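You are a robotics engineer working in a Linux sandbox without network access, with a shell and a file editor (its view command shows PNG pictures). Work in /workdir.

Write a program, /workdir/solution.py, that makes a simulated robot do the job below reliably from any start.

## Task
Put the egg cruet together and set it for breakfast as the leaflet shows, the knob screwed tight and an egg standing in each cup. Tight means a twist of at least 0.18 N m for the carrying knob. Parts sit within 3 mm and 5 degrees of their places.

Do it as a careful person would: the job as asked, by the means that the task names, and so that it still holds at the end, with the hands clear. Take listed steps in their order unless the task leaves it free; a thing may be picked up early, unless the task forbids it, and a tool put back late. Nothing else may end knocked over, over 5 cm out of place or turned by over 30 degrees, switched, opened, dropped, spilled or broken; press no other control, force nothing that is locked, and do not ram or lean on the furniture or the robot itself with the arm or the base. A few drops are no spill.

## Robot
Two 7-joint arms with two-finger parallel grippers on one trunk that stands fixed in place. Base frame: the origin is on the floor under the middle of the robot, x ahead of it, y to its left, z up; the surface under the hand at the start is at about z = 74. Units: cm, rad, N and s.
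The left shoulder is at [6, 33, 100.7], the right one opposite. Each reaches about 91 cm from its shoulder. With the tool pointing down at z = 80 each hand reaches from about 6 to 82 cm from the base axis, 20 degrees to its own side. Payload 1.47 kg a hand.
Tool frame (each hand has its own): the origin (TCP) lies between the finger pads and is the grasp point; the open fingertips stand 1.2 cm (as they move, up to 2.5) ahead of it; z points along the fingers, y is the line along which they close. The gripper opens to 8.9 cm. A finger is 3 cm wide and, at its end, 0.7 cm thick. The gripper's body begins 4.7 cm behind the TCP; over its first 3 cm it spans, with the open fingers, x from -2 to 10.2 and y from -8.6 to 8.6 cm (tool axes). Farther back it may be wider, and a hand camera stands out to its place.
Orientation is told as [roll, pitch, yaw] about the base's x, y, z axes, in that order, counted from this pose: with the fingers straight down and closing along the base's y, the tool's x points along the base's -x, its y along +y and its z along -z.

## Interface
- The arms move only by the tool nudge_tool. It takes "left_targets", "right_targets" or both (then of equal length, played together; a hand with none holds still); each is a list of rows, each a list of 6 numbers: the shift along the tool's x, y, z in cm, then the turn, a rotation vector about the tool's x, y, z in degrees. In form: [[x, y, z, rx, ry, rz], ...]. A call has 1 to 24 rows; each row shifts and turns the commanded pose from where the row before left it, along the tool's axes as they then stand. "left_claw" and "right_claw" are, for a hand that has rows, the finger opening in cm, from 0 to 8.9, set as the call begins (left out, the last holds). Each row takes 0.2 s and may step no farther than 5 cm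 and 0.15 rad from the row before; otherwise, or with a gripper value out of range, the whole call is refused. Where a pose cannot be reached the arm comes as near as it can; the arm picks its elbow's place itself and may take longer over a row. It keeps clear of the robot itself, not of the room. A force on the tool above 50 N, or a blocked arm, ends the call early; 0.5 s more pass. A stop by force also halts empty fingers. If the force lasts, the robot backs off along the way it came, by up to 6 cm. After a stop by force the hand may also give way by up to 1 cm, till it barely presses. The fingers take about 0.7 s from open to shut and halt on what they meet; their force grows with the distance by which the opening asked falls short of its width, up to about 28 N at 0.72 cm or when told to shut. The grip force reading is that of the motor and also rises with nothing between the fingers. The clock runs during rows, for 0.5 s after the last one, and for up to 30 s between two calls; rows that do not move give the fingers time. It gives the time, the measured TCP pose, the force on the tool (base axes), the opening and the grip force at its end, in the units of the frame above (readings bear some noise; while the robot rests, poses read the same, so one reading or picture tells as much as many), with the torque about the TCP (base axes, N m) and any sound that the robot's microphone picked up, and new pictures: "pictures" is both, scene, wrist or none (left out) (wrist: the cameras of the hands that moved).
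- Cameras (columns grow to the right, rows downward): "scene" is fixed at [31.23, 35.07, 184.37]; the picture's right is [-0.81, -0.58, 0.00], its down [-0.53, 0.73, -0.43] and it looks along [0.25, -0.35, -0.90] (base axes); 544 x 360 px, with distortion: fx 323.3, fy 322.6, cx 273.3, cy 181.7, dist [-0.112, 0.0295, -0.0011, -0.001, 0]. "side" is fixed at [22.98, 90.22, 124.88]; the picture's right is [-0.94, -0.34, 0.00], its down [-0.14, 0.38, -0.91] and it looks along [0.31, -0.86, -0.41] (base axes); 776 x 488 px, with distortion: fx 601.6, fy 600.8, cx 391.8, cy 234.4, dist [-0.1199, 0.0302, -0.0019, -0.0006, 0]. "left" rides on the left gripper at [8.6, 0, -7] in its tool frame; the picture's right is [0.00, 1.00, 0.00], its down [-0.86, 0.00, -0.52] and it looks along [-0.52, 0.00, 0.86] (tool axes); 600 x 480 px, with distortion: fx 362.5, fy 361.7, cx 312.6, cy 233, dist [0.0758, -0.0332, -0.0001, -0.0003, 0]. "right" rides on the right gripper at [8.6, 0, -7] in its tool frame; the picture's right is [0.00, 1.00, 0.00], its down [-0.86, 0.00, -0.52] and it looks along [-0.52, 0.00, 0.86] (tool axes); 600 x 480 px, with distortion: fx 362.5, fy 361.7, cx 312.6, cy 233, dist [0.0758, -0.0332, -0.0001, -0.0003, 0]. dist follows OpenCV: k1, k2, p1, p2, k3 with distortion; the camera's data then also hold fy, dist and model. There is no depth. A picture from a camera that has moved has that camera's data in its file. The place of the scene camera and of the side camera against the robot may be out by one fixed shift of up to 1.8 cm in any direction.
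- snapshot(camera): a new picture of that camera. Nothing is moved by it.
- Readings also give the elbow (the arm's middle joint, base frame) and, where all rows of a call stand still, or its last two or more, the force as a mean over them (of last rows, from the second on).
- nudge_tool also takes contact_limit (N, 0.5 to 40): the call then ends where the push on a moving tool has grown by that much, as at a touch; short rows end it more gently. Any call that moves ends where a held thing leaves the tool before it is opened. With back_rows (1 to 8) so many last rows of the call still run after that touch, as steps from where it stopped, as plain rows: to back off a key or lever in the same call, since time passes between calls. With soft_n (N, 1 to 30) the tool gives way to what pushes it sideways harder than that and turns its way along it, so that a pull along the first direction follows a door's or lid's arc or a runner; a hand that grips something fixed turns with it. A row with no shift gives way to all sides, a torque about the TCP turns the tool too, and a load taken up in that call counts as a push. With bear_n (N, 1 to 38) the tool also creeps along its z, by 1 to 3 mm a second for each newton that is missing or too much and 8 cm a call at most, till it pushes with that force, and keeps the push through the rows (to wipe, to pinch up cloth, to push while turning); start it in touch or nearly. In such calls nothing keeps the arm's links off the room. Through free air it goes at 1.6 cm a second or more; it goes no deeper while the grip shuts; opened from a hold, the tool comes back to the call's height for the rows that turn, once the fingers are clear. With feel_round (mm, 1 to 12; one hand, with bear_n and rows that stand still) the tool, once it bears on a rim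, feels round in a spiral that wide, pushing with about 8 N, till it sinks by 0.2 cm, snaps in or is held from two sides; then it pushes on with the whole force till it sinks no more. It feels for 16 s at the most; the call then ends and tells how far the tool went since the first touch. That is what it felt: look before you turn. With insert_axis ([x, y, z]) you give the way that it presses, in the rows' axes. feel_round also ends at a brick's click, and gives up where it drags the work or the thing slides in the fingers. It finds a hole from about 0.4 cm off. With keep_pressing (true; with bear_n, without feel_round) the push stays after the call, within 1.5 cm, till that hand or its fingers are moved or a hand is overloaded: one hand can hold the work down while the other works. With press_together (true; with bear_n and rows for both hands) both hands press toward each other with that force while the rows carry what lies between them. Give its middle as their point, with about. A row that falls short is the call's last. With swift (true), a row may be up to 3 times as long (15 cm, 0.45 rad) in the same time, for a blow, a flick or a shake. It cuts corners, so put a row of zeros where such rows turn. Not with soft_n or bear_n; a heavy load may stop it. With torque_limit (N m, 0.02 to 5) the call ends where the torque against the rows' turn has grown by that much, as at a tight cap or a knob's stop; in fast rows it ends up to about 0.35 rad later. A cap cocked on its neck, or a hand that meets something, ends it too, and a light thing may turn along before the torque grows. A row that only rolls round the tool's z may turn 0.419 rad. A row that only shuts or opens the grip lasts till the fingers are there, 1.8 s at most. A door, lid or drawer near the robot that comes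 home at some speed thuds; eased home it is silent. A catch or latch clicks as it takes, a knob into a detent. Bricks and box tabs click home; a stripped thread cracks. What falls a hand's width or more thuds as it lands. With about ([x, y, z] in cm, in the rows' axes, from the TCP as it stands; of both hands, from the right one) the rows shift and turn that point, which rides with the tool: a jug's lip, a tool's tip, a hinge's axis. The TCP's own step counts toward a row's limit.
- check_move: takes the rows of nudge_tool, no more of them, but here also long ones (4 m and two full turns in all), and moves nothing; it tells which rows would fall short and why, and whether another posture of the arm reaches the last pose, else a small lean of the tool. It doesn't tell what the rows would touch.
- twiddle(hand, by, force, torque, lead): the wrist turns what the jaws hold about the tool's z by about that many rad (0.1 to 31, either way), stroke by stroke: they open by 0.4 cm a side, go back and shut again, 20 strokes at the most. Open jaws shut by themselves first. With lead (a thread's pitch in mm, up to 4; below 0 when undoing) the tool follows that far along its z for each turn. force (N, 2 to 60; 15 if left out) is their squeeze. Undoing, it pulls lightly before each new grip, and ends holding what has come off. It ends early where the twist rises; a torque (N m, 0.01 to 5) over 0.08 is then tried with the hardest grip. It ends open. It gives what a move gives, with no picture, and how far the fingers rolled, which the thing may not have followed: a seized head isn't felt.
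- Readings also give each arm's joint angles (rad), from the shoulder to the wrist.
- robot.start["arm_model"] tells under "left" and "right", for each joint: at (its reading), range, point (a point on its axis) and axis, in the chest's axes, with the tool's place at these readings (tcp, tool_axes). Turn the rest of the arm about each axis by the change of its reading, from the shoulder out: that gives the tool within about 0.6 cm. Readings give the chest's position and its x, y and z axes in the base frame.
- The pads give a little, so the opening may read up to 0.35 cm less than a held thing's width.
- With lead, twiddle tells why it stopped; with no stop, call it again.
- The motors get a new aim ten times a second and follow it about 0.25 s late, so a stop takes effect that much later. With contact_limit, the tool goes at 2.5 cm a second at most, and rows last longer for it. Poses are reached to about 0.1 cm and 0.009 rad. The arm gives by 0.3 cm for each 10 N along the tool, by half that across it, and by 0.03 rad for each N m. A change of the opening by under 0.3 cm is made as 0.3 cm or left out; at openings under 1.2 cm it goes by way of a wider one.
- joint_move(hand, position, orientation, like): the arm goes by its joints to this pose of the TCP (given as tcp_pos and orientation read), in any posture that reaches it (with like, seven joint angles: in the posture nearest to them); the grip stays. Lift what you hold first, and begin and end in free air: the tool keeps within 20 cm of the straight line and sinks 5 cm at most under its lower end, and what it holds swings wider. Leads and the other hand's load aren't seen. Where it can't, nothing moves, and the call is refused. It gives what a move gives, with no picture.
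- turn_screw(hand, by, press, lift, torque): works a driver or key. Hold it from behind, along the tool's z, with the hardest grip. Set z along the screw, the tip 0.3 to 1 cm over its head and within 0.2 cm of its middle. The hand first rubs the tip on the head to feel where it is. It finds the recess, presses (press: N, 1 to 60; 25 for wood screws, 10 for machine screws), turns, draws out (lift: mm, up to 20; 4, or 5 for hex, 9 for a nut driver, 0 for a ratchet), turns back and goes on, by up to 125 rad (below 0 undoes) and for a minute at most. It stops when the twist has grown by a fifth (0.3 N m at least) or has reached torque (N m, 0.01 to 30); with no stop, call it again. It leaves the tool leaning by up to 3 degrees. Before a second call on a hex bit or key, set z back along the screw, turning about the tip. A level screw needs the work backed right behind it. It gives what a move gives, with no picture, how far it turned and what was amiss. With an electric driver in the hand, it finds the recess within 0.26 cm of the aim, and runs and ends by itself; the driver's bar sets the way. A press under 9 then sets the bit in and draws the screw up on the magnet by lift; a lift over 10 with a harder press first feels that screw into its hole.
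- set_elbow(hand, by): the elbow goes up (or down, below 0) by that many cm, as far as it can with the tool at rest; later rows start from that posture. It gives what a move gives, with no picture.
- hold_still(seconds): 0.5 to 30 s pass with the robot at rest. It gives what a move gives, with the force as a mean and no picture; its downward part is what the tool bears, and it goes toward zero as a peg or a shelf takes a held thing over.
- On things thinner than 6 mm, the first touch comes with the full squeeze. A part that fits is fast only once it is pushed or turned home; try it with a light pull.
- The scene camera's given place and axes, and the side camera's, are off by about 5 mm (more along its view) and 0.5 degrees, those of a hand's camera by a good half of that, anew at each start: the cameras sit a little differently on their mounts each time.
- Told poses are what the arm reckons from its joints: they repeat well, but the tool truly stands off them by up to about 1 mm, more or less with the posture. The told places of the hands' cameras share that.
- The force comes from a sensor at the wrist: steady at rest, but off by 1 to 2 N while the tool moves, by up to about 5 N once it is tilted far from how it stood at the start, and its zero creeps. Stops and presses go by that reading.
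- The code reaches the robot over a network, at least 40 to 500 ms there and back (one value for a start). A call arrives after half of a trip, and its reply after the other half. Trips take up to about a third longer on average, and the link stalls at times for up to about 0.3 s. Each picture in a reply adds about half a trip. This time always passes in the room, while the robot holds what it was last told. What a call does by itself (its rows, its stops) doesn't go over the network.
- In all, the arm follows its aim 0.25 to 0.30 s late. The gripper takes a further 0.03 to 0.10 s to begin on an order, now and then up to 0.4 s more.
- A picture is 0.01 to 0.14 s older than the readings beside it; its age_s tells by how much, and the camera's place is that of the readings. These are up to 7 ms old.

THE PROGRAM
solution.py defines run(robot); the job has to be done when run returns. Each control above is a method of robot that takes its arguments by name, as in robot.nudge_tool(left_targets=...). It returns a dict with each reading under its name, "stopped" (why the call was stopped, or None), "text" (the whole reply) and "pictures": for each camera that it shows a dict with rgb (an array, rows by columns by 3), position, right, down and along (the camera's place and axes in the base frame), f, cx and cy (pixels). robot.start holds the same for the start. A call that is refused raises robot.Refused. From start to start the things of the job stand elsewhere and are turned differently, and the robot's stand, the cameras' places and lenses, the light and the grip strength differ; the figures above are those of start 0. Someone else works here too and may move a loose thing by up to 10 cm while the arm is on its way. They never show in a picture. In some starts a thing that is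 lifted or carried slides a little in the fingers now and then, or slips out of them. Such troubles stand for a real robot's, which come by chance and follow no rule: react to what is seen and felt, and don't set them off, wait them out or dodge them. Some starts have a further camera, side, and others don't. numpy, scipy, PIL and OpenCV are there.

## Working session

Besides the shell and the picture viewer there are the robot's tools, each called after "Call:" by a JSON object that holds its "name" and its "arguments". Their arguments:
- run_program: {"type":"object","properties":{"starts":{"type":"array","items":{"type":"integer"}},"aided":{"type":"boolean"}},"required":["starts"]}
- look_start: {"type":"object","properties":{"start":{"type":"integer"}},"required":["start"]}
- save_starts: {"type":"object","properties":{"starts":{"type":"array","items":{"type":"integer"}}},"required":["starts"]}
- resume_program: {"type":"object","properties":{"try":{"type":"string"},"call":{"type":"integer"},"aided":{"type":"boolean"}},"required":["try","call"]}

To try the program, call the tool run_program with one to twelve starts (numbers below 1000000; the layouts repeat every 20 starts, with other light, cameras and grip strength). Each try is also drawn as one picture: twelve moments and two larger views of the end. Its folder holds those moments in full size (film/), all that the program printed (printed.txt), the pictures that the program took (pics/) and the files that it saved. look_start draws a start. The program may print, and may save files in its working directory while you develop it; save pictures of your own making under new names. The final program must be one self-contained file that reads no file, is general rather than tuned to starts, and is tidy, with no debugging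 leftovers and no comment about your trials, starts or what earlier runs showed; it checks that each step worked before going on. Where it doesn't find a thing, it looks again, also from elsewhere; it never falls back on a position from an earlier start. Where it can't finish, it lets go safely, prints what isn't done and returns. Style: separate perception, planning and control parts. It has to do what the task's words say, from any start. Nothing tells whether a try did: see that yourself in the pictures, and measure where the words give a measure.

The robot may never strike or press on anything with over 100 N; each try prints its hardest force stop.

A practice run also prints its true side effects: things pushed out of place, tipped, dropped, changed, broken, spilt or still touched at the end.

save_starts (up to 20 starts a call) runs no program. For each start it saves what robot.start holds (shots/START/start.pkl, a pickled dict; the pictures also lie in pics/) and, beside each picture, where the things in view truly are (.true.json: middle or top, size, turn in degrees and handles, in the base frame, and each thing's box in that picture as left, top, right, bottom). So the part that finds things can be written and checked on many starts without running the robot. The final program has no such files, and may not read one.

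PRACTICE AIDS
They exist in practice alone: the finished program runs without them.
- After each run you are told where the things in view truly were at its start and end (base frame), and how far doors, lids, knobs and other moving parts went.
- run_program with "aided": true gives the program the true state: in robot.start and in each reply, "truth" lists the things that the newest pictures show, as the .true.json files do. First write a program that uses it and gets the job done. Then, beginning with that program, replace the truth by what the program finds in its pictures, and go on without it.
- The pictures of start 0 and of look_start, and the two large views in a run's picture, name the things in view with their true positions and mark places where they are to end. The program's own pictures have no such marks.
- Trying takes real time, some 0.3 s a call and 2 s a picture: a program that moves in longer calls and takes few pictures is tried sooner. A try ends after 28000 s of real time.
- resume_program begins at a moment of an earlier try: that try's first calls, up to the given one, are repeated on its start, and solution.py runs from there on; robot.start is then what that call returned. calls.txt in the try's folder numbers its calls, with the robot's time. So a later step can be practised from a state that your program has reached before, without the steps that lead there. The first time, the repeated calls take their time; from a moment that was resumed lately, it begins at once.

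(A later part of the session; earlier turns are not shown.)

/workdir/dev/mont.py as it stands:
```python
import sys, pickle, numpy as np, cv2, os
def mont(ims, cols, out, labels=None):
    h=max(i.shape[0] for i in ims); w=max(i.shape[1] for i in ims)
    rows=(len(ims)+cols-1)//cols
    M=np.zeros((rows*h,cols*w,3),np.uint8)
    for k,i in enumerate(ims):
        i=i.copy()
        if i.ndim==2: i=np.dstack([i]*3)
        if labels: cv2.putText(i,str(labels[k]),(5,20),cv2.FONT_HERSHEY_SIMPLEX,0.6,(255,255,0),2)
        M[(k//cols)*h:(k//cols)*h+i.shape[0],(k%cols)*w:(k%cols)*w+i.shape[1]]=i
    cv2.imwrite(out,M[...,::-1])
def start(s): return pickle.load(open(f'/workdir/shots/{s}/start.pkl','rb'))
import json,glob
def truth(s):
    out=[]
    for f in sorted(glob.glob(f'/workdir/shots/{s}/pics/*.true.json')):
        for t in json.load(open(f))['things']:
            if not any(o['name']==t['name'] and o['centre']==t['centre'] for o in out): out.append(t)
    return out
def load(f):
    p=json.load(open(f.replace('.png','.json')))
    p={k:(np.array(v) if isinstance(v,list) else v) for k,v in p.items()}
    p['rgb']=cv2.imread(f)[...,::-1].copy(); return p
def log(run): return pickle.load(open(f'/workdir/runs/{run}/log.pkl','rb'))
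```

```bash
cd /workdir; cat src/34*.py src/40*.py src/42*.py
```

```text
@dataclass(eq=False)
class Part:
    """A loose thing, with views that show it where it is now."""
    model: Model
    pose: np.ndarray
    views: list = field(default_factory=list)
    done: bool = False

    @property
    def centre(self):
        return self.model.centre(self.pose)


STOCK = {BAR: 1, SPOON: 4, EGG: 4, CUP: 4, COLUMN: 1, KNOB: 1, PEPPER: 1, SALT: 1}
SURE, LIKELY = 0.5, 0.3


class Scene:
    """What is known of the table and of everything on it."""

    def __init__(self, views, scene_view):
        near = lattice(span(16, 0.3), span(20, 0.3))
        nominal = shift(61, 4, 74)
        fits = [fit(BASE, pose, [view], spread=LEVEL) for view in views for _, pose in
                best_matches(BASE, nominal @ shift(z=BASE_THICKNESS) @ turn(Z, span(8, 4)), near, [view], 1)]
        best = max(fits, key=lambda f: f.quality)
        self.base = best.pose if best.quality > SURE else None
        self.table = best_matches(TABLE, nominal[None], lattice(span(18, 0.5), span(22, 0.5)), [scene_view], 1)[0][1]
        self.trays, self.egg_tray = [], None
        self.furniture = NOTHING
        self.parts = []

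    @property
    def level(self):
        return self.table[2, 3]

    @property
    def wall(self):
        """The y of the wall at the table's right edge."""
        return place(self.table, -60 * Y)[1]

    def flats(self):
        """The tops that things rest on."""
        tops = sum((TRAY.solids.at(tray) for tray in self.trays), TABLE.solids.at(self.table))
        return tops if self.base is None else tops + BASE_SLAB.at(self.base)

    def obstacles(self, *without):
        solids = self.furniture + WALLS.at(self.table)
        if self.base is not None:
            solids += POST.at(self.base)
        if self.egg_tray is not None:
            solids += TRAY_FITTINGS.at(self.egg_tray)
        return sum((part.model.solids.at(part.pose) for part in self.parts if part not in without), solids)

    def ground(self, points):
        """The height of the flat top under each point."""
        flats = self.flats()
        over = flats.distances(points * [1, 1, 0] + (self.level + 0.4) * Z) < 0
        return np.where(over, flats.poses[:, 2, 3:] + flats.halves[:, 2:], self.level).max(0)

    def find_fixture(self, model, poses, shifts, views, spread=LEVEL):
        fits = [fit(model, pose, views, spread=spread) for _, pose in best_matches(model, poses, shifts, views, 3)]
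        return max(fits, key=lambda f: f.quality, default=Fit(poses[0]))

    def find_table(self, views):
        found = self.find_fixture(TABLE, self.table[None], lattice(span(3, 0.5), span(4, 0.2)), views,
                                  (0.5, 1, 0.02, 1e-3, 1e-3, 1e-3))
        dbg('table', self.table[:3, 3], found.pose[:3, 3], found.outline, found.paint)  #DBG
        if found.outline > LIKELY:
            self.table = found.pose

    def find_fixtures(self, views):
        """The trays beside the base, and the leaflet and the tea box behind it."""
        x, y = self.base[:2, 3]
        for side in (1, -1):
            tray = self.find_fixture(TRAY, shift(x + 2, y + 28 * side, self.level) @ turn(Z, span(10, 2)),
                                     lattice(span(7, 0.4), span(7, 0.4)), views)
            dbg('tray', (inverse(self.base) @ tray.pose)[:2, 3], np.degrees(np.arcsin(tray.pose[1, 0])), tray.outline, tray.paint)  #DBG
            if tray.quality > LIKELY:
                self.trays.append(tray.pose)
                self.egg_tray = tray.pose if side < 0 else None
        leaflet = self.find_fixture(LEAFLET, shift(x + 19, y, self.level + 0.1) @ turn(Z, span(10, 1.5)) @ LEAFLET_LEAN,
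                                    lattice(span(6, 0.3), span(10, 0.4)), views)
        tea_box = self.find_fixture(TEA_BOX, shift(x + 29, y + 40, self.level) @ turn(Z, span(45, 5)),
                                    lattice(span(7, 0.5), span(14, 0.5)), views)
        dbg('leaflet', (inverse(self.base) @ leaflet.pose)[:2, 3], np.degrees(np.arcsin(-leaflet.pose[0, 1])), leaflet.outline, leaflet.paint)  #DBG
        dbg('teabox', (inverse(self.base) @ tea_box.pose)[:2, 3], np.degrees(np.arcsin(tea_box.pose[1, 0])), tea_box.outline, tea_box.paint)  #DBG
        self.furniture = LEAFLET.solids.at(leaflet.pose) + TEA_BOX.solids.at(tea_box.pose).grown(0.5)
        self.leaflet, self.tea_box = leaflet.pose, tea_box.pose  #DBG

    def nearest_views(self, views, point, count=3):
        """The views that have the point best in sight, the best one last."""
        seeing = [view for view in views if view.sees(point + lattice(span(2, 2), span(2, 2))).any()]
        return sorted(seeing, key=lambda view: view.pixel_size(point) * (2 - view.sees(point[None])[0]))[:count][::-1]

    def settle(self, model, pose, views, blockers, reaches=(6, 4, 3, 2)):
        """Fit a part; a thing with a flat foot that is nearly upright on a top stands squarely on it."""
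        found = fit(model, pose, views, blockers, reaches=reaches)
        if model is BAR and found.pose[2, 2] < -0.7:
            found.pose = found.pose @ shift(z=1) @ turn(Y, 180)
        ground = self.ground(model.centre(found.pose)[None])[0]
        if model in (COLUMN, KNOB, CUP, SALT, PEPPER) and angle(found.pose[:3, 2], Z) < 7 \
                and abs(found.pose[2, 3] - ground) < 0.4:
            standing = shift(*model.centre(found.pose)[:2], ground)
            square = fit(model, standing, views, blockers, (1, 1, 0.05, 0.003, 0.003, 0.1), reaches=(4, 3, 2))
            if square.quality > found.quality - 0.06:
                return square
        return found

    def plausible(self, model, pose, blockers):
        """Whether a part at this pose is supported and not inside anything."""
        core = model.centre(pose) + 0.6 * (place(pose, model.hull[::23]) - model.centre(pose))
        height = model.lowest(pose) - self.level
        return -0.7 < height < 9 and (blockers.distances(core).min(0) < -0.1).mean() < 0.3

    def search(self, model, views, centre, reach, tilts=None):
        """Fits of a model within reach of the centre, the best first, with the views that show each."""
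        poses = model.resting(tilts or model.rests, 7.5 if model in (BAR, SPOON) else 15)
        paints = np.unique(np.concatenate(model.spots)[:, 6]).astype(int)
        tile, blockers, candidates = lattice(span(3.6, 0.4), span(3.6, 0.4)), self.obstacles(), []
        for corner in lattice(span(reach[0], 7.6), span(reach[1], 7.6)):
            shifts = (centre + corner + tile) * [1, 1, 0]
            shifts[:, 2] = self.ground(shifts)
            shifts = shifts[blockers.distances(shifts + Z).min(0) > -0.8] if model is not EGG else shifts
            near = self.nearest_views(views, shifts.mean(0) + 2 * Z) if len(shifts) else []
            if any(view.hints(shifts + 1.5 * Z, paints) for view in near):
                candidates += best_matches(model, poses, shifts, near, 3)
        candidates.sort(key=lambda c: -c[0])
        found = []
        for score, pose in candidates[:6 + 3 * STOCK[model]]:
            if score > 0.45 * candidates[0][0]:
                near = self.nearest_views(views, model.centre(pose), 4)
                result = self.settle(model, pose, near, blockers, (8, 6, 4, 3, 2))
                if result.quality > LIKELY and self.plausible(model, result.pose, blockers):
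                    found.append((result, near))
        return sorted(found, key=lambda f: -f[0].quality)

    def missing(self, model):
        return STOCK[model] - sum(part.model is model for part in self.parts)

    def adopt(self, model, found, least):
        for result, near in found:
            if self.missing(model) and result.quality > least and self.plausible(model, result.pose, self.obstacles()):
                self.parts.append(Part(model, result.pose, near))
                dbg('found', model.name, show(model, result.pose), 'q %.2f %.2f %.1f' % (result.outline, result.paint, result.sight), err(model, result.pose))  #DBG

    def find_racked_spoons(self, views):
        for x, y in RACK_HOLES if self.egg_tray is not None else ():
            pose = self.egg_tray @ shift(x, y, TRAY_HEIGHT)
            near = self.nearest_views(views, SPOON.centre(pose), 4)
            guesses = best_matches(SPOON, pose[None], lattice(span(0.8, 0.2), span(0.8, 0.2)), near, 1)
            self.adopt(SPOON, [(fit(SPOON, guess, near, self.obstacles(), (0.5, 0.5, 0.1, 0.03, 0.03, 0.2)), near)
                               for _, guess in guesses], LIKELY)

    def find_parts(self, views, centre=None, reach=(30, 55)):
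        """Look for the parts that are missing: clear finds first, then doubtful ones, then leaning things."""
        centre = place(self.table, -3 * X) if centre is None else centre
        if self.missing(SPOON):
            self.find_racked_spoons(views)
        found = {}
        for model in filter(self.missing, STOCK):
            found[model] = self.search(model, views, centre, reach)
            self.adopt(model, found[model], SURE)
        for model in filter(self.missing, STOCK):
            found[model] += self.search(model, views, centre, reach, (30, 60, 120))
            found[model].sort(key=lambda f: -f[0].quality)
        for model in sorted(filter(self.missing, STOCK), key=lambda m: -found[m][0][0].quality if found[m] else 0):
            self.adopt(model, found[model], LIKELY)


# ======================================================================================
# Planning
# ======================================================================================

FINGERS_DOWN = turn(Y, 180)


def tool_pose(position, heading, tilt):
    """A pose with the hand's camera toward the heading; a tilt above zero raises the camera's side."""
    return frame(origin=position) @ turn(Z, np.add(heading, 180)) @ turn(Y, tilt) @ FINGERS_DOWN


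def wrapped(angles):
    return (angles + np.pi) % (2 * np.pi) - np.pi


class Kinematics:
    """Where an arm's links stand for given joint angles, and joint angles for given tool poses."""

    def __init__(self, start, hand):
        model = start["arm_model"][hand]
        chest = frame(np.transpose(start["chest axes"]), start["chest position"])
        self.side = 1 if hand == "left" else -1
        self.limits = np.array(model["range"]) + [0.08, -0.08]
        self.limits[3] = 0.55, 2.85
        self.set_axes(place(chest, model["point"]), unit(model["axis"]) @ chest[:3, :3].T)
        to_zero = self.links(-np.array([model["at"]]))[0]
        self.set_axes(np.einsum("jab,jb->ja", to_zero[:, :3, :3], self.points) + to_zero[:, :3, 3],
                      np.einsum("jab,jb->ja", to_zero[:, :3, :3], self.axes))
        tool_axes = Rotation.from_matrix(np.transpose(model["tool_axes"])).as_matrix()
        self.tool_at_zero = to_zero[6] @ chest @ frame(tool_axes, model["tcp"])
        self.shoulder = np.array([*self.points[0, :2], self.points[1, 2]])
        self.sphere_links = ARM_SPHERES[:, 0].astype(int)
        self.sphere_centres = self.shoulder + ARM_SPHERES[:, 1:4] * [1, self.side, 1]

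    def set_axes(self, points, axes):
        self.points, self.axes = points, axes
        twists = np.zeros((7, 4, 4))
        twists[:, :3, :3], twists[:, :3, 3] = np.cross(np.eye(3), axes[:, None]), np.cross(points, axes)
        self.twists, self.twists_squared = twists, twists @ twists

    def links(self, joints):
        turns = np.eye(4) + np.sin(joints)[..., None, None] * self.twists \
            + (1 - np.cos(joints))[..., None, None] * self.twists_squared
        for k in range(1, 7):
            turns[:, k] = turns[:, k - 1] @ turns[:, k]
        return turns

    def tool(self, joints):
        return self.links(joints)[:, 6] @ self.tool_at_zero

    def spheres(self, links):
        links = links[:, self.sphere_links]
        return (links[..., :3, :3] @ self.sphere_centres[..., None])[..., 0] + links[..., :3, 3]

    def stretch(self, tools):
        """The share of the arm's length that these tool poses take at the least."""
        axis = tools[..., :3, 2]
        way = tools[..., :3, 3] - WRIST_BEHIND * axis - self.shoulder
        along = (way * axis).sum(-1)
        return np.hypot(along, np.linalg.norm(way - along[..., None] * axis, axis=-1) - WRIST_ASIDE) / ARM_LENGTH

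    def first_guess(self, tools):
        way = tools[:, :3, 3] - WRIST_BEHIND * tools[:, :3, 2] - self.shoulder
        bearing = np.arctan2(way[:, 1], way[:, 0])
        joints = np.tile([0, 0.3, 0, 1.6, 0, 1.0, 0], (len(tools), 1))
        joints[:, 0] = bearing * self.axes[0, 2]
        axes = np.swapaxes(self.tool(joints)[:, :3, :3], 1, 2) @ tools[:, :3, :3]
        roll = np.arctan2(axes[:, 1, 0] - axes[:, 0, 1], axes[:, 0, 0] + axes[:, 1, 1])
        joints[:, 6] = roll * (self.axes[6] @ self.tool_at_zero[:3, 2])
        return joints

    def solve(self, tools, seeds=None, wall=None):
        """Joint angles for the tool poses and which of them are reached.

        From seeds the joints move as little as they can, as they do in a nudge. Otherwise the arm
        takes an easy posture that keeps off the wall, which stands at that y.
        """
        joints = self.first_guess(tools) if seeds is None else np.array(np.broadcast_to(seeds, (len(tools), 7)))
        ease = np.array([0, 0, 1e-3, 0, 1e-4, 0, 0]) * (seeds is None)
        for _ in range(24 if seeds is None else 10):
            links = self.links(joints)
            axes = (links[..., :3, :3] @ self.axes[..., None])[..., 0]
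            points = (links[..., :3, :3] @ self.points[..., None])[..., 0] + links[..., :3, 3]
            now = links[:, 6] @ self.tool_at_zero
            error = np.hstack([(tools - now)[:, :3, 3] / 25, np.cross(now[:, :3, :3], tools[:, :3, :3], axis=1).sum(2) / 2])
            jacobian = np.concatenate([np.cross(axes, now[:, None, :3, 3] - points) / 25, axes], 2)
            normal = jacobian @ np.swapaxes(jacobian, 1, 2) + np.diag(ease + 5e-4)
            pull = (jacobian @ error[..., None])[..., 0] - ease * joints
            if wall is not None:
                centres = self.spheres(links)
                short = np.maximum(wall + 4 + ARM_SPHERES[:, 4] - centres[..., 1], 0)
                levers = np.cross(axes[:, :, None], centres[:, None] - points[:, :, None])[..., 1] \
                    * (np.arange(7)[:, None] <= self.sphere_links) * (short[:, None] > 0)
                normal += 5e-5 * levers @ np.swapaxes(levers, 1, 2)
                pull += 5e-5 * (levers @ short[..., None])[..., 0]
            step = np.linalg.solve(normal, pull[..., None])[..., 0]
            joints += step * np.minimum(1, 0.45 / (np.abs(step).max(1, keepdims=True) + 1e-9))
            joints[:, :6] = np.clip(joints[:, :6], *self.limits[:6].T)
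        if seeds is None:
            joints[:, 6] = wrapped(joints[:, 6])
            return self.solve(tools, joints)
        facing = (now[:, :3, :3] * tools[:, :3, :3]).sum((1, 2)) > 2.9
        return joints, (np.abs(error).max(1) < 0.002) & facing & (np.abs(joints[:, 6]) < self.limits[6, 1] - 0.1)

    def awkwardness(self, joints):
        """A cost for postures near full stretch, near the wrist's dead point or far twisted."""
        return 2 * ramp(-joints[:, 3], -1.0, -0.55) + ramp(-np.abs(joints[:, 5]), -0.35, 0) \
            + 0.3 * np.abs(joints[:, 4]) + 0.1 * np.abs(joints[:, 6]) + ramp(np.abs(joints[:, 6]), 2.4, 2.9) \
            + ramp(joints[:, 3], 2.5, 2.85)


@dataclass
class Load:
    """What a hand carries on its way: its opening, and spheres round the held part in the tool's frame."""
    width: float
    centres: np.ndarray = field(default_factory=lambda: np.zeros((0, 3)))

    def spheres(self, tools):
        centres = np.concatenate([hand_centres(self.width), self.centres])
        return place(tools, centres), np.concatenate([HAND_RADII, np.full(len(self.centres), 0.2)])


def arm_solids(body, joints):
    """The room that a resting arm takes."""
    links = body.links(joints[None])
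    centres = np.concatenate([body.spheres(links)[0], place(body.tool(joints[None])[0], np.outer((-1, -8, -16), Z))])
    radii = np.concatenate([ARM_SPHERES[:, 4], (7, 11, 6)])
    return Solids(frame(origin=centres), np.outer(radii, (1, 1, 1)), radii)


def route_gaps(body, joints, load, solids):
    """For each posture, the clearance of the hand with its load and of the arm."""
    links = body.links(joints)
    return np.array([solids.clearance(*load.spheres(links[:, 6] @ body.tool_at_zero)),
                     solids.clearance(body.spheres(links), ARM_SPHERES[:, 4])])


def between(start, end, step):
    count = max(1, int(np.ceil(np.abs(end - start).max() / step)))
    return np.linspace(start, end, count + 1)[1:]


def plan_route(body, start, goal, load, solids, level, wall):
    """The lowest string of postures from start to goal that keeps clear, or None."""
    ends = np.array([start, goal])
    needed = np.minimum(route_gaps(body, ends, load, solids).min(1) - 0.15, (1.5, 2.0))
    tools = body.tool(ends)
    inward = unit((body.shoulder - tools[:, :3, 3]) * [1, 1, 0])
    routes = [[goal]]
    for rise in (0.5, 4, 8, 13, 19):
        lifts = np.outer(tools[:, 2, 3].max() + rise - tools[:, 2, 3], Z)
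        stops = []
        for k in (0, 1):
            options = frame(origin=lifts[k] + np.outer((0, 3, 6, 10), inward[k])) @ tools[k]
            joints, reached = body.solve(options, ends[k])
            stops.append([joints[reached.argmax()]] if reached.any() else [])
        routes += [stops[0] + [goal], stops[1] + [goal], stops[0] + stops[1] + [goal]]
    hubs = tool_pose([(x, body.side * y, level + 32) for x, y in ((42, 22), (42, 8), (50, 22))], 0, 0)
    for hub in body.solve(hubs, wall=wall)[0]:
        for spin in (start[6], goal[6]):
            routes.append(stops[0] + [np.append(hub[:6], spin)] + stops[1] + [goal])
            routes.append([np.append(hub[:6], spin), goal])
    for route in routes:
        legs = list(zip([start] + route, route))
        if all((route_gaps(body, between(*leg, 0.025), load, solids).min(1) >= needed).all() for leg in legs):
            return np.concatenate([between(*leg, 1.2) for leg in legs])
    return None
```

```bash
cd /workdir; cat src/50*.py src/60*.py dev/hook.py dev/lib.py dev/build.py
```

```text
# ======================================================================================
# Control
# ======================================================================================


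class Trouble(Exception):
    """A step went wrong; looking again and starting it afresh may help."""


class Arm:
    """One arm with its hand and camera. Poses are in the frame that its camera's data are told in."""

    def __init__(self, robot, hand):
        self.robot, self.hand = robot, hand
        self.body = Kinematics(robot.start, hand)
        self.mount, self.offset, self.bias = np.eye(4), np.zeros(3), np.zeros(3)
        self.part, self.held = None, None
        self.take(robot.start)

    def take(self, reply):
        readings = {key.removeprefix(self.hand + "_"): value for key, value in reply.items()}
        axes = Rotation.from_euler("xyz", readings["orientation"]).as_matrix()
        self.pose = frame(axes, readings["tcp_pos"] + self.bias + self.offset) @ FINGERS_DOWN
        self.joints = np.array(readings["joint angles"])
        self.width = readings["gripper_width"]
        self.force, self.torque = np.array(readings["force"]), np.array(readings["ft_torque"])
        self.stopped = reply.get("stopped")
        return reply

    def call(self, control, **arguments):
        try:
            return self.take(getattr(self.robot, control)(**arguments))
        except self.robot.Refused as refusal:
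            raise Trouble(f"{control} was refused: {refusal}") from refusal

    def nudge(self, rows, claw=None, **options):
        if claw is not None:
            options[self.hand + "_claw"] = float(np.clip(claw, 0, FULL_OPENING))
        return self.call("nudge_tool", **{self.hand + "_targets": np.asarray(rows, float).tolist()}, **options)

    def rows(self, start, target, pace):
        way, rotation = (target - start)[:3, 3], start[:3, :3].T @ rotation_between(start, target)
        count = int(max(1, np.ceil(np.linalg.norm(way) / pace), np.ceil(np.linalg.norm(rotation) / 0.1)))
        axes = start[:3, :3] @ Rotation.from_rotvec(np.outer(np.arange(count) / count, rotation)).as_matrix()
        return np.hstack([way @ axes, np.tile(np.degrees(rotation), (count, 1))]) / count

    def glide(self, *legs, **options):
        """Move the tool straight along (target, cm per row) legs; tells whether it got there unstopped."""
        starts = [self.pose] + [target for target, _ in legs]
        rows = np.concatenate([self.rows(start, *leg) for start, leg in zip(starts, legs)])
        for first in range(0, len(rows), 24):
            self.nudge(rows[first:first + 24], **options)
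            if self.stopped:
                return False
        return True

    def swing(self, joints, target=None):
        """Go by the joints to a posture; the target is the tool's exact pose there."""
        target = self.body.tool(joints[None])[0] if target is None else target
        orientation = Rotation.from_matrix((target @ FINGERS_DOWN)[:3, :3]).as_euler("xyz")
        self.call("joint_move", hand=self.hand, position=(target[:3, 3] - self.bias - self.offset).tolist(),
                  orientation=orientation.tolist(), like=joints.tolist())
        if self.stopped:
            raise Trouble(f"the {self.hand} arm was stopped: {self.stopped}")

    def set_opening(self, width):
        self.nudge(np.zeros((1, 6)), width)

    def view_of(self, picture):
        view = View(picture, self.mount, self.offset)
        tool = view.told @ inverse(CAMERA)
        self.bias += (tool - self.pose)[:3, 3]
        self.pose = tool
        view.hand = finger_solids(self.width).at(tool)
        if self.part:
            view.load = self.part.model.solids.at(tool @ self.held)
        return view

    def look(self):
        return self.view_of(self.nudge(np.zeros((1, 6)), pictures="wrist")["pictures"][self.hand])

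    @property
    def load(self):
        return Load(self.width, place(self.held, self.part.model.hull[::19])) if self.part else Load(self.width)


# ======================================================================================
# The job
# ======================================================================================


class Job:
    def __init__(self, robot):
        self.robot = robot
        self.arms = self.left, self.right = Arm(robot, "left"), Arm(robot, "right")
        pictures = robot.start["pictures"]
        self.scene = Scene([arm.view_of(pictures[arm.hand]) for arm in self.arms], View(pictures["scene"]))

    # ---- getting about ----

    def other(self, arm):
        return self.right if arm is self.left else self.left

    def travel(self, arm, target, joints=None):
        """Go through free air to a pose."""
        scene, other = self.scene, self.other(arm)
        if joints is None:
            (joints,), (reached,) = arm.body.solve(target[None], wall=scene.wall)
            if not reached:
                raise Trouble("a pose is out of reach")
        solids = scene.flats() + scene.obstacles(arm.part) + arm_solids(other.body, other.joints)
        route = plan_route(arm.body, arm.joints, joints, arm.load, solids, scene.level, scene.wall)
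        dbg('travel', arm.hand, target[:3, 3], joints, None if route is None else len(route))  #DBG
        if route is None:
            raise Trouble("there is no clear way")
        for posture in route[:-1]:
            arm.swing(posture)
        arm.swing(joints, target)

    def park(self, arm):
        self.travel(arm, tool_pose((34, arm.body.side * 33 + 3, self.scene.level + 28), 0, 0))

    def tour(self, arm, poses):
        """Pictures from those of the poses that the arm can get to."""
        views = []
        for pose in poses:
            try:
                self.travel(arm, pose)
                views.append(arm.look())
            except Trouble as trouble:
                dbg('tour', trouble)  #DBG
                continue
        return views

    # ---- first look round ----

    def calibrate_camera(self, arm):
        scene, middle = self.scene, self.scene.base[:3, 3]
        way = middle - arm.body.shoulder
        bearing = np.degrees(np.arctan2(way[1], way[0]))
        aimed = tool_pose(middle, bearing, 22) @ shift(z=-20)
        poses = list(aimed @ turn(Z, (-135, -45, 45, 135)))
        poses += [tool_pose(middle, bearing + side, 40) @ shift(z=-19) for side in (-55, 55)]
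        views = self.tour(arm, poses)
        arm.mount, base, used = calibrate(views, scene.base)
        dbg('calib', arm.hand, used, arm.mount[:3, 3], np.degrees(Rotation.from_matrix(arm.mount[:3, :3]).as_rotvec()), base[:3, 3], np.degrees(Rotation.from_matrix(base[:3, :3]).as_rotvec()))  #DBG
        if used < 3:
            raise Trouble("the base can't be seen well enough")
        if arm is self.left:
            scene.base = base
            scene.table[2, 3] = base[2, 3] - BASE_THICKNESS
        else:
            arm.offset = (scene.base - base)[:3, 3]
        for view in views:
            view.pose = shift(*arm.offset) @ view.told @ arm.mount
        return [views[1], views[-1]]

    def survey(self, arm):
        """Pictures from above of the arm's half of the table."""
        x, y = self.scene.base[:2, 3]
        side = arm.body.side
        eyes = [(x + dx, y + side * dy, self.scene.level + 35)
                for dx, dy in ((10, 12), (10, 35), (-2, 43), (-2, 20), (-14, 14), (-14, 38))]
        axes = tool_pose((0, 0, 0), 0, 31) @ CAMERA
        return self.tour(arm, frame(axes[:3, :3], eyes) @ inverse(CAMERA))

    def look_round(self):
        self.park(self.right)
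        views = []
        for arm in self.arms:
            views += self.calibrate_camera(arm) + self.survey(arm)
            self.scene.find_table(views)
            self.park(arm)
        dump('survey', views, self.scene)  #DBG
        self.scene.find_fixtures(views)
        self.scene.find_parts(views)


# ---- development hook (never in the final file) ----
import os, pickle, time, sys
np.set_printoptions(suppress=True, linewidth=200, precision=2)
_LOG = None; _TRUTH = []; _CLOCK = [0]; _N = [0]; _PICS = [0]
def dbg(*a):
    s = ' '.join('%.2f' % x if isinstance(x, (float, np.floating)) else str(x) for x in a)
    if _LOG: print('[%d %.0f %.0f]' % (_N[0], _CLOCK[0], time.process_time()), s, file=_LOG, flush=True)
    elif VERBOSE: print(s)
VERBOSE = True
def show(model, pose):
    return '%s t%.0f h%.0f' % (model.centre(pose).round(2), angle(pose[:3, 2], Z), np.degrees(np.arctan2(pose[1, 2], pose[0, 2])))
_NAMES = {'column': 'wooden column', 'cup': 'egg cup', 'egg': 'boiled egg', 'spoon': 'egg spoon'}
def err(model, pose):
    c = [t for t in _TRUTH if t['name'] == _NAMES.get(model.name, model.name)]
    if not c: return ''
    t = min(c, key=lambda t: np.linalg.norm(t['centre'] - model.centre(pose)))
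    return 'ERR %s truth tilt %s' % ((model.centre(pose) - t['centre']).round(2), t['tilt'])
def dump(name, views, scene):
    if not _LOG: return
    out = [dict(pic=v._pic, pose=v.pose, told=v.told, hand=(v.hand.poses, v.hand.halves, v.hand.roundings)) for v in views]
    pickle.dump(dict(views=out, base=scene.base, table=scene.table), open(name + '.pkl', 'wb'))
_view_init = View.__init__
def _vi(self, picture, *a, **k):
    _view_init(self, picture, *a, **k); self._pic = picture
View.__init__ = _vi
class Spy:
    def __init__(s, robot): s.r = robot; s.start = robot.start; s.Refused = robot.Refused
    def __getattr__(s, name):
        def f(**k):
            _N[0] += 1
            try: r = getattr(s.r, name)(**k)
            except s.Refused as e: dbg('REFUSED', name, e); raise
            _CLOCK[0] = r.get('clock', _CLOCK[0])
            if 'truth' in r and r['truth']: _TRUTH[:] = r['truth']
            extra = [l for l in r.get('text', '').split('\n') if l and not l.startswith(('clock', 'left_', 'right_', 'chest', 'truth', 'left joints', 'right joints'))]
            if extra or r.get('stopped'): dbg('   >>', name, r.get('stopped'), '|', ' | '.join(extra)[:420])
            return r
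        return f
def hooked(main):
    def run(robot):
        global _LOG
        _LOG = open('log.txt', 'w')
        try:
            import re; from json import load as _l; from glob import glob as _g
            s = int(re.search(r'start(\d+)', os.getcwd()).group(1)) % 20
            _TRUTH[:] = [t for f in _g(f'/workdir/shots/{s}/pics/*.true.json') for t in _l(open(f))['things']]
        except Exception as e: dbg('no truth', e)
        try: main(Spy(robot))
        except Exception:
            import traceback; dbg(traceback.format_exc()); print('CRASH', traceback.format_exc()[-300:])
        dbg('end')
    return run
import glob as _g, os as _o
for _f in sorted(_g.glob('/workdir/src/*.py')): exec(compile(open(_f).read(),_f,'exec'))
exec(open("/workdir/dev/hook.py").read())
from mont import mont, start, truth, load, log
np.set_printoptions(suppress=True,linewidth=200,precision=3)
def crop(v,c,r,out=300,pts=(),cols=((255,0,0),(0,255,0),(0,255,255))):
    uv,d=v.project(np.array(c,float)); R=r*v.focal[0]/d; k=R*2/out
    M=np.array([[k,0,uv[0]-R],[0,k,uv[1]-R]])
    im=np.clip(cv2.warpAffine(v.image,M,(out,out),flags=cv2.INTER_CUBIC|cv2.WARP_INVERSE_MAP),0,255).astype(np.uint8)
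    for P,col in zip(pts,cols):
        for q in (v.project(P)[0]-(uv-R))/k:
            if 0<=q[0]<out-2 and 0<=q[1]<out-2: im[int(q[1]+.5):int(q[1]+.5)+2,int(q[0]+.5):int(q[0]+.5)+2]=col
    return im
def outline(shapes,pose,v):
    out=[]
    for s in shapes:
        P,T,ok=s.edges(place(inverse(pose),v.eye)[None]); out.append(place(pose,P[0][ok[0]]))
    return np.concatenate(out)
import glob,sys
src=''.join(open(f).read() for f in sorted(glob.glob('/workdir/src/*.py')))
if sys.argv[1:]==['final']:
    src=''.join(l for l in src.splitlines(True) if not l.rstrip().endswith('#DBG'))
    open('/workdir/solution.py','w').write(src.rstrip()+'\n')
else:
    src+=open('/workdir/dev/hook.py').read()
    for f in sys.argv[1:]: src+=open(f).read()
    src+='\nrun = hooked(run)\n'
    open('/workdir/solution.py','w').write(src)
compile(open('/workdir/solution.py').read(),'solution.py','exec')
```

```bash
cd /workdir; cat dev/mont.py; for d in runs/007_start2? runs/008_start3?; do echo "== $d"; grep -E "calib|table|tray|leaflet|teabox|tour|REFUSED|>>|Trace" $d/log.txt | cut -d' ' -f4- | cut -c1-150; done | head -220
```

```text
import sys, pickle, numpy as np, cv2, os
def mont(ims, cols, out, labels=None):
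    h=max(i.shape[0] for i in ims); w=max(i.shape[1] for i in ims)
    rows=(len(ims)+cols-1)//cols
    M=np.zeros((rows*h,cols*w,3),np.uint8)
    for k,i in enumerate(ims):
        i=i.copy()
        if i.ndim==2: i=np.dstack([i]*3)
        if labels: cv2.putText(i,str(labels[k]),(5,20),cv2.FONT_HERSHEY_SIMPLEX,0.6,(255,255,0),2)
        M[(k//cols)*h:(k//cols)*h+i.shape[0],(k%cols)*w:(k%cols)*w+i.shape[1]]=i
    cv2.imwrite(out,M[...,::-1])
def start(s): return pickle.load(open(f'/workdir/shots/{s}/start.pkl','rb'))
import json,glob
def truth(s):
    out=[]
    for f in sorted(glob.glob(f'/workdir/shots/{s}/pics/*.true.json')):
        for t in json.load(open(f))['things']:
            if not any(o['name']==t['name'] and o['centre']==t['centre'] for o in out): out.append(t)
    return out
def load(f):
    p=json.load(open(f.replace('.png','.json')))
    p={k:(np.array(v) if isinstance(v,list) else v) for k,v in p.items()}
    p['rgb']=cv2.imread(f)[...,::-1].copy(); return p
def log(run): return pickle.load(open(f'/workdir/runs/{run}/log.pkl','rb'))
== runs/007_start20
calib left 6 [ 0.16 -0.12 -0.13] [-0.15  0.04 -0.06] [63.54  2.48 75.74] [ 0.01 -0.01  0.12]
table [67.    1.5  74.04] [69.47  2.83 74.04] 0.63 1.00
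calib right 6 [-0.14 -0.11 -0.44] [ 0.08  0.19 -0.15] [63.39  2.38 75.72] [ 0.05  0.02 -0.21]
table [69.47  2.83 74.04] [70.02  2.59 74.06] 0.48 1.00
tray [ 3.37 27.75] -1.29 0.66 0.90
tray [  2.42 -27.65] -0.14 0.70 0.93
leaflet [18.32 -9.35] 1.92 0.90 1.00
teabox [27.45 37.41] 16.27 0.55 0.67
== runs/007_start21
calib left 6 [ 0.24 -0.25 -0.5 ] [-0.08  0.03  0.17] [63.29  2.55 75.7 ] [-0.04  0.01  0.15]
table [63.  3. 74.] [65.    2.94 74.  ] 0.98 1.00
calib right 6 [ 0.42 -0.15  0.08] [-0.13 -0.03 -0.01] [63.43  2.53 75.71] [-0.06 -0.    0.1 ]
table [65.    2.94 74.  ] [65.49  2.61 74.02] 0.68 1.00
tray [ 2.22 29.29] -2.62 0.60 0.83
tray [  1.99 -28.68] 0.05 0.68 0.89
leaflet [20.87 -1.09] 0.03 0.96 1.00
teabox [22.08 30.07] -2.40 0.29 0.09
== runs/007_start22
calib left 6 [-0.34  0.05 -0.26] [-0.18 -0.14  0.13] [58.43 -2.39 75.7 ] [-0.01  0.01  0.19]
tour a pose is out of reach
table [59.5 -2.  74. ] [60.   -1.99 74.  ] 0.98 1.00
calib right 6 [ 0.18 -0.25  0.51] [0.02 0.09 0.02] [58.4  -2.41 75.73] [-0.01  0.    0.14]
table [60.   -1.99 74.  ] [60.5  -2.36 74.02] 0.66 1.00
tray [ 2.23 27.76] -1.55 0.67 0.82
tray [  2.01 -28.52] 0.04 0.67 0.94
leaflet [19.68 -6.44] -2.97 0.94 1.00
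teabox [22.08 27.71] -1.64 0.32 0.13
== runs/007_start23
calib left 6 [-0.11  0.44  0.5 ] [-0.17 -0.01 -0.03] [63.37  2.37 75.73] [-0.07 -0.04 -0.16]
table [66.5   3.   74.03] [68.42  2.68 74.03] 0.57 1.00
calib right 6 [0.43 0.05 0.15] [-0.33  0.2   0.07] [63.43  2.55 75.75] [-0.05 -0.06  0.02]
table [68.42  2.68 74.03] [68.42  2.39 74.06] 0.40 1.00
tray [ 1.11 29.63] 1.97 0.67 0.88
tray [  2.17 -28.73] -0.05 0.77 0.91
leaflet [19.98 -1.5 ] 0.04 0.96 1.00
teabox [23.79 42.69] 1.15 0.40 0.16
== runs/007_start24
calib left 6 [0.17 0.05 0.47] [-0.36  0.25 -0.17] [63.2   2.45 75.72] [-0.01  0.03 -0.13]
table [64.5  -3.5  74.02] [67.51 -4.79 74.02] 0.01 1.00
calib right 6 [ 0.26 -0.06 -0.26] [-0.16  0.05  0.03] [63.45  2.67 75.6 ] [0.03 0.03 0.02]
table [64.5  -3.5  74.02] [65.5   0.13 74.02] 0.32 1.00
tray [ 4.   30.45] 1.63 0.70 0.90
tray [  2.2  -28.68] -0.03 0.68 0.87
leaflet [20.64  9.96] 0.58 0.80 1.00
teabox [23.85 30.88] 1.55 0.46 0.16
== runs/007_start25
calib left 6 [ 0.12  0.09 -0.3 ] [ 0.13  0.16 -0.15] [58.39 -2.44 75.7 ] [-0.01 -0.06 -0.11]
tour a pose is out of reach
table [58.5 -1.5 74. ] [60.5  -2.02 74.  ] 0.98 1.00
calib right 6 [-0.47 -0.16  0.01] [-0.19 -0.04  0.17] [58.42 -2.44 75.72] [-0.01 -0.09  0.09]
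table [60.5  -2.02 74.  ] [60.5  -2.39 74.02] 0.72 1.00
tray [ 1.6  28.08] -4.13 0.56 0.86
tray [  2.12 -28.5 ] 0.06 0.63 0.93
leaflet [19.7  3.9] 2.91 0.90 0.98
teabox [22.16 36.21] 41.52 0.21 0.27
== runs/007_start26
calib left 6 [-0.09 -0.02 -0.09] [-0.12 -0.25  0.03] [63.44  7.41 75.72] [-0.03  0.03  0.06]
table [66.    7.   74.02] [68.54  7.74 74.02] 0.62 1.00
calib right 6 [ 0.22 -0.13 -0.17] [ 0.02  0.29 -0.26] [63.33  7.52 75.72] [ 0.03  0.05 -0.08]
table [68.54  7.74 74.02] [70.19  7.5  74.04] 0.49 1.00
tray [ 2.07 28.52] 0.16 0.73 0.89
tray [  3.48 -27.24] -2.25 0.74 0.91
leaflet [18.44  1.96] -0.51 0.92 0.96
teabox [29.97 39.23] 4.37 0.60 0.71
== runs/007_start27
calib left 6 [ 0.03 -0.33  0.1 ] [ 0.11 -0.03  0.11] [58.52  7.49 75.69] [-0.04  0.02  0.03]
table [61.5   8.   73.99] [61.    7.9  73.99] 0.97 1.00
calib right 6 [-0.09  0.26 -0.18] [-0.09 -0.08 -0.07] [58.39  7.48 75.68] [-0.04  0.03 -0.02]
tour a pose is out of reach
table [61.    7.9  73.99] [60.99  7.63 74.02] 0.66 1.00
tray [ 1.7  28.21] 0.15 0.65 0.80
tray [  2.01 -28.57] -0.07 0.68 0.86
leaflet [20.04 -3.7 ] -0.20 0.95 1.00
teabox [22.08 41.42] 5.33 0.30 0.20
== runs/007_start28
calib left 6 [ 0.03 -0.17 -0.07] [-0.23 -0.41  0.15] [58.25 -2.44 75.77] [-0.06  0.03  0.07]
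tour a pose is out of reach
table [59.   -4.5  74.07] [61.   -2.19 74.07] 0.98 1.00
calib right 6 [ 0.17 -0.06 -0.21] [0.04 0.11 0.31] [58.39 -2.54 75.71] [-0.11  0.03  0.14]
table [61.   -2.19 74.07] [60.5  -2.55 74.09] 0.70 1.00
tray [ 3.08 28.57] 2.41 0.61 0.73
tray [  2.02 -28.54] 0.17 0.72 0.95
leaflet [20.17 -1.93] 1.15 0.95 1.00
teabox [28.48 34.67] -2.97 0.62 0.70
== runs/007_start29
calib left 6 [-0.19  0.01  0.01] [-0.28  0.3   0.07] [58.3  -2.46 75.73] [-0.02 -0.02 -0.07]
tour a pose is out of reach
table [59.5  -2.   74.03] [60.   -2.07 74.03] 0.98 1.00
calib right 6 [-0.14  0.23  0.19] [ 0.04 -0.06 -0.02] [58.4  -2.48 75.69] [-0.03  0.   -0.01]
table [60.   -2.07 74.03] [58.99 -2.48 74.06] 0.65 1.00
tray [ 3.54 28.46] -2.72 0.74 0.90
tray [  2.08 -28.68] -0.06 0.68 0.96
leaflet [19.02  0.  ] -1.12 0.95 1.00
teabox [23.59 33.32] -2.62 0.44 0.15
== runs/008_start30
calib left 6 [0.03 0.31 0.31] [-0.27  0.1   0.14] [58.34 12.37 75.71] [-0.07  0.    0.04]
tour a pose is out of reach
table [60.5  13.5  74.01] [60.99 12.75 74.01] 0.72 1.00
calib right 6 [-0.23  0.14 -0.09] [ 0.39  0.06 -0.03] [58.38 12.5  75.67] [-0.04  0.01 -0.06]
tour a pose is out of reach
table [60.99 12.75 74.01] [60.99 12.46 74.04] 0.83 1.00
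tray [ 1.44 27.37] 2.54 0.62 0.88
tray [ -0.74 -28.97] 5.20 0.68 0.92
leaflet [19.02 -0.73] 0.91 0.95 1.00
teabox [27.28 47.06] -24.93 0.46 0.97
== runs/008_start31
calib left 6 [ 0.17 -0.06  0.49] [-0.09 -0.11  0.01] [58.6   7.48 75.63] [-0.   -0.02  0.06]
table [61.    9.   73.93] [60.5   7.99 73.93] 0.98 1.00
calib right 6 [-0.06 -0.33 -0.31] [ 0.32 -0.08  0.09] [58.44  7.5  75.69] [-0.04 -0.04  0.1 ]
tour a pose is out of reach
table [60.5   7.99 73.93] [61.49  7.71 73.96] 0.65 1.00
tray [ 2.12 28.38] 0.18 0.71 0.91
tray [  2.08 -28.74] -0.03 0.58 0.87
leaflet [19.12 -0.02] 0.29 0.80 0.95
teabox [21.94 29.49] 0.26 0.38 0.04
== runs/008_start32
calib left 6 [ 0.18 -0.17  0.02] [ 0.3 -0.3  0.1] [63.46  2.47 75.72] [-0.   -0.03  0.04]
table [67.5  -3.   74.02] [66.88 -4.79 74.02] 0.06 1.00
calib right 6 [-0.62  0.02  0.38] [ 0.05  0.08 -0.1 ] [63.4   2.58 75.73] [ 0.02 -0.03 -0.07]
table [67.5  -3.   74.02] [68.13  0.22 74.02] 0.21 1.00
tray [ 2.06 28.47] -0.00 0.68 0.79
tray [  2.72 -28.59] 3.27 0.69 0.95
leaflet [18.71  3.78] -2.53 0.95 1.00
teabox [27.81 42.38] -18.77 0.65 0.68
== runs/008_start33
calib left 6 [ 0.03 -0.18  0.13] [-0.07  0.04  0.09] [58.54 -2.31 75.69] [-0.04 -0.    0.2 ]
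tour a pose is out of reach
table [60.   -0.5  73.99] [60.   -1.93 73.99] 0.95 1.00
calib right 6 [ 0.02  0.2  -0.79] [-0.1   0.17  0.02] [58.38 -2.49 75.7 ] [-0.04  0.01  0.04]
table [60.   -1.93 73.99] [60.73 -2.26 74.01] 0.71 1.00
tray [ 2.05 28.46] 0.16 0.68 0.82
tray [  1.97 -28.55] -0.04 0.66 0.87
leaflet [17.58 -3.92] 3.24 0.95 1.00
teabox [27.26 44.31] 1.90 0.58 0.73
== runs/008_start34
calib left 6 [-0.11  0.05  0.49] [-0.1   0.17  0.01] [58.42  2.65 75.75] [-0.04 -0.06 -0.05]
table [59.    1.5  74.05] [61.    3.06 74.05] 0.99 1.00
calib right 6 [ 0.29 -0.16  0.19] [ 0.18 -0.22 -0.17] [58.43  2.52 75.76] [-0.02 -0.05 -0.05]
tour a pose is out of reach
table [61.    3.06 74.05] [60.5   2.76 74.08] 0.87 1.00
tray [ 2.01 28.4 ] 0.01 0.63 0.87
tray [  2.05 -28.76] -0.13 0.58 0.91
leaflet [19.85 -4.2 ] -1.65 0.95 1.00
teabox [21.88 29.94] -0.19 0.32 0.10
== runs/008_start35
calib left 6 [-0.   -0.15  0.21] [-0.32 -0.03  0.01] [58.36 -2.59 75.7 ] [-0.09 -0.04  0.  ]
tour a pose is out of reach
table [58.5 -2.  74. ] [60.   -2.22 74.  ] 0.94 1.00
calib right 6 [0.28 0.08 0.19] [-0.17 -0.08  0.05] [58.4  -2.6  75.89] [-0.1  -0.08  0.01]
table [60.   -2.22 74.  ] [60.   -2.75 74.02] 0.63 1.00
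tray [ 2.6  28.95] -3.40 0.64 0.89
tray [  2.   -28.51] -0.12 0.77 0.95
leaflet [19.47 -6.66] 0.51 0.93 1.00
teabox [26.24 47.63] -1.25 0.64 0.66
== runs/008_start36
calib left 6 [ 0.18  0.04 -0.1 ] [-0.1   0.13  0.03] [63.31  2.36 75.75] [-0.04 -0.    0.01]
table [66.    0.   74.05] [67.4   2.73 74.05] 0.59 1.00
calib right 6 [ 0.11  0.09 -0.47] [0.07 0.09 0.11] [63.35  2.5  75.7 ] [-0.05 -0.    0.13]
table [67.4   2.73 74.05] [65.84  2.47 74.08] 0.59 1.00
tray [ 4.24 27.73] 2.33 0.74 0.92
tray [  2.05 -28.63] 0.06 0.68 0.89
leaflet [20.52  2.77] -0.49 0.96 1.00
teabox [23.82 33.63] 2.43 0.44 0.17
== runs/008_start37
calib left 6 [ 0.16 -0.04 -0.06] [ 0.23  0.01 -0.09] [63.46  7.47 75.63] [-0.03 -0.05 -0.14]
table [65.    6.   73.93] [66.    8.02 73.93] 0.98 1.00
calib right 6 [-0.16  0.18 -0.04] [-0.18  0.03  0.05] [63.47  7.6  75.7 ] [-0.01 -0.04  0.01]
table [66.    8.02 73.93] [66.55  8.02 73.93] 0.41 1.00
tray [ 3.55 29.26] -4.65 0.62 0.77
tray [  2.16 -28.67] -0.10 0.66 0.89
leaflet [20.52 -9.28] -0.91 0.81 0.96
teabox [23.19 25.97] -4.58 0.29 0.08
== runs/008_start38
calib left 6 [ 0.24 -0.13 -0.27] [-0.07 -0.02  0.16] [58.29 -2.44 75.73] [-0.03  0.    0.13]
tour a pose is out of reach
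table [58.5  -1.5  74.03] [60.5  -2.1  74.03] 0.97 1.00
calib right 6 [ 0.25 -0.02  0.51] [0.05 0.2  0.09] [58.36 -2.38 75.62] [0.   0.01 0.09]
table [60.5  -2.1  74.03] [61.   -2.87 74.03] 0.59 1.00
tray [ 2.23 29.4 ] -0.42 0.73 0.89
tray [  2.08 -28.63] -0.01 0.75 0.93
leaflet [18.87 -4.75] 3.96 0.95 1.00
teabox [22.08 29.46] -0.42 0.40 0.03
== runs/008_start39
calib left 6 [ 0.13 -0.03  0.09] [ 0.03 -0.03  0.  ] [63.34  2.39 75.72] [-0.01 -0.03 -0.  ]
table [66.    1.   74.02] [65.5   2.79 74.02] 0.99 1.00
calib right 6 [-0.11 -0.07 -0.49] [0.03 0.2  0.11] [63.48  2.59 75.59] [ 0.03 -0.04  0.05]
table [65.5   2.79 74.02] [65.49  2.52 74.04] 0.63 1.00
tray [ 2.11 28.5 ] 0.07 0.66 0.84
tray [  2.12 -27.28] -1.49 0.72 0.91
leaflet [19.05 -0.01] 0.01 0.96 1.00
teabox [28.99 34.58] 5.00 0.49 0.62
```

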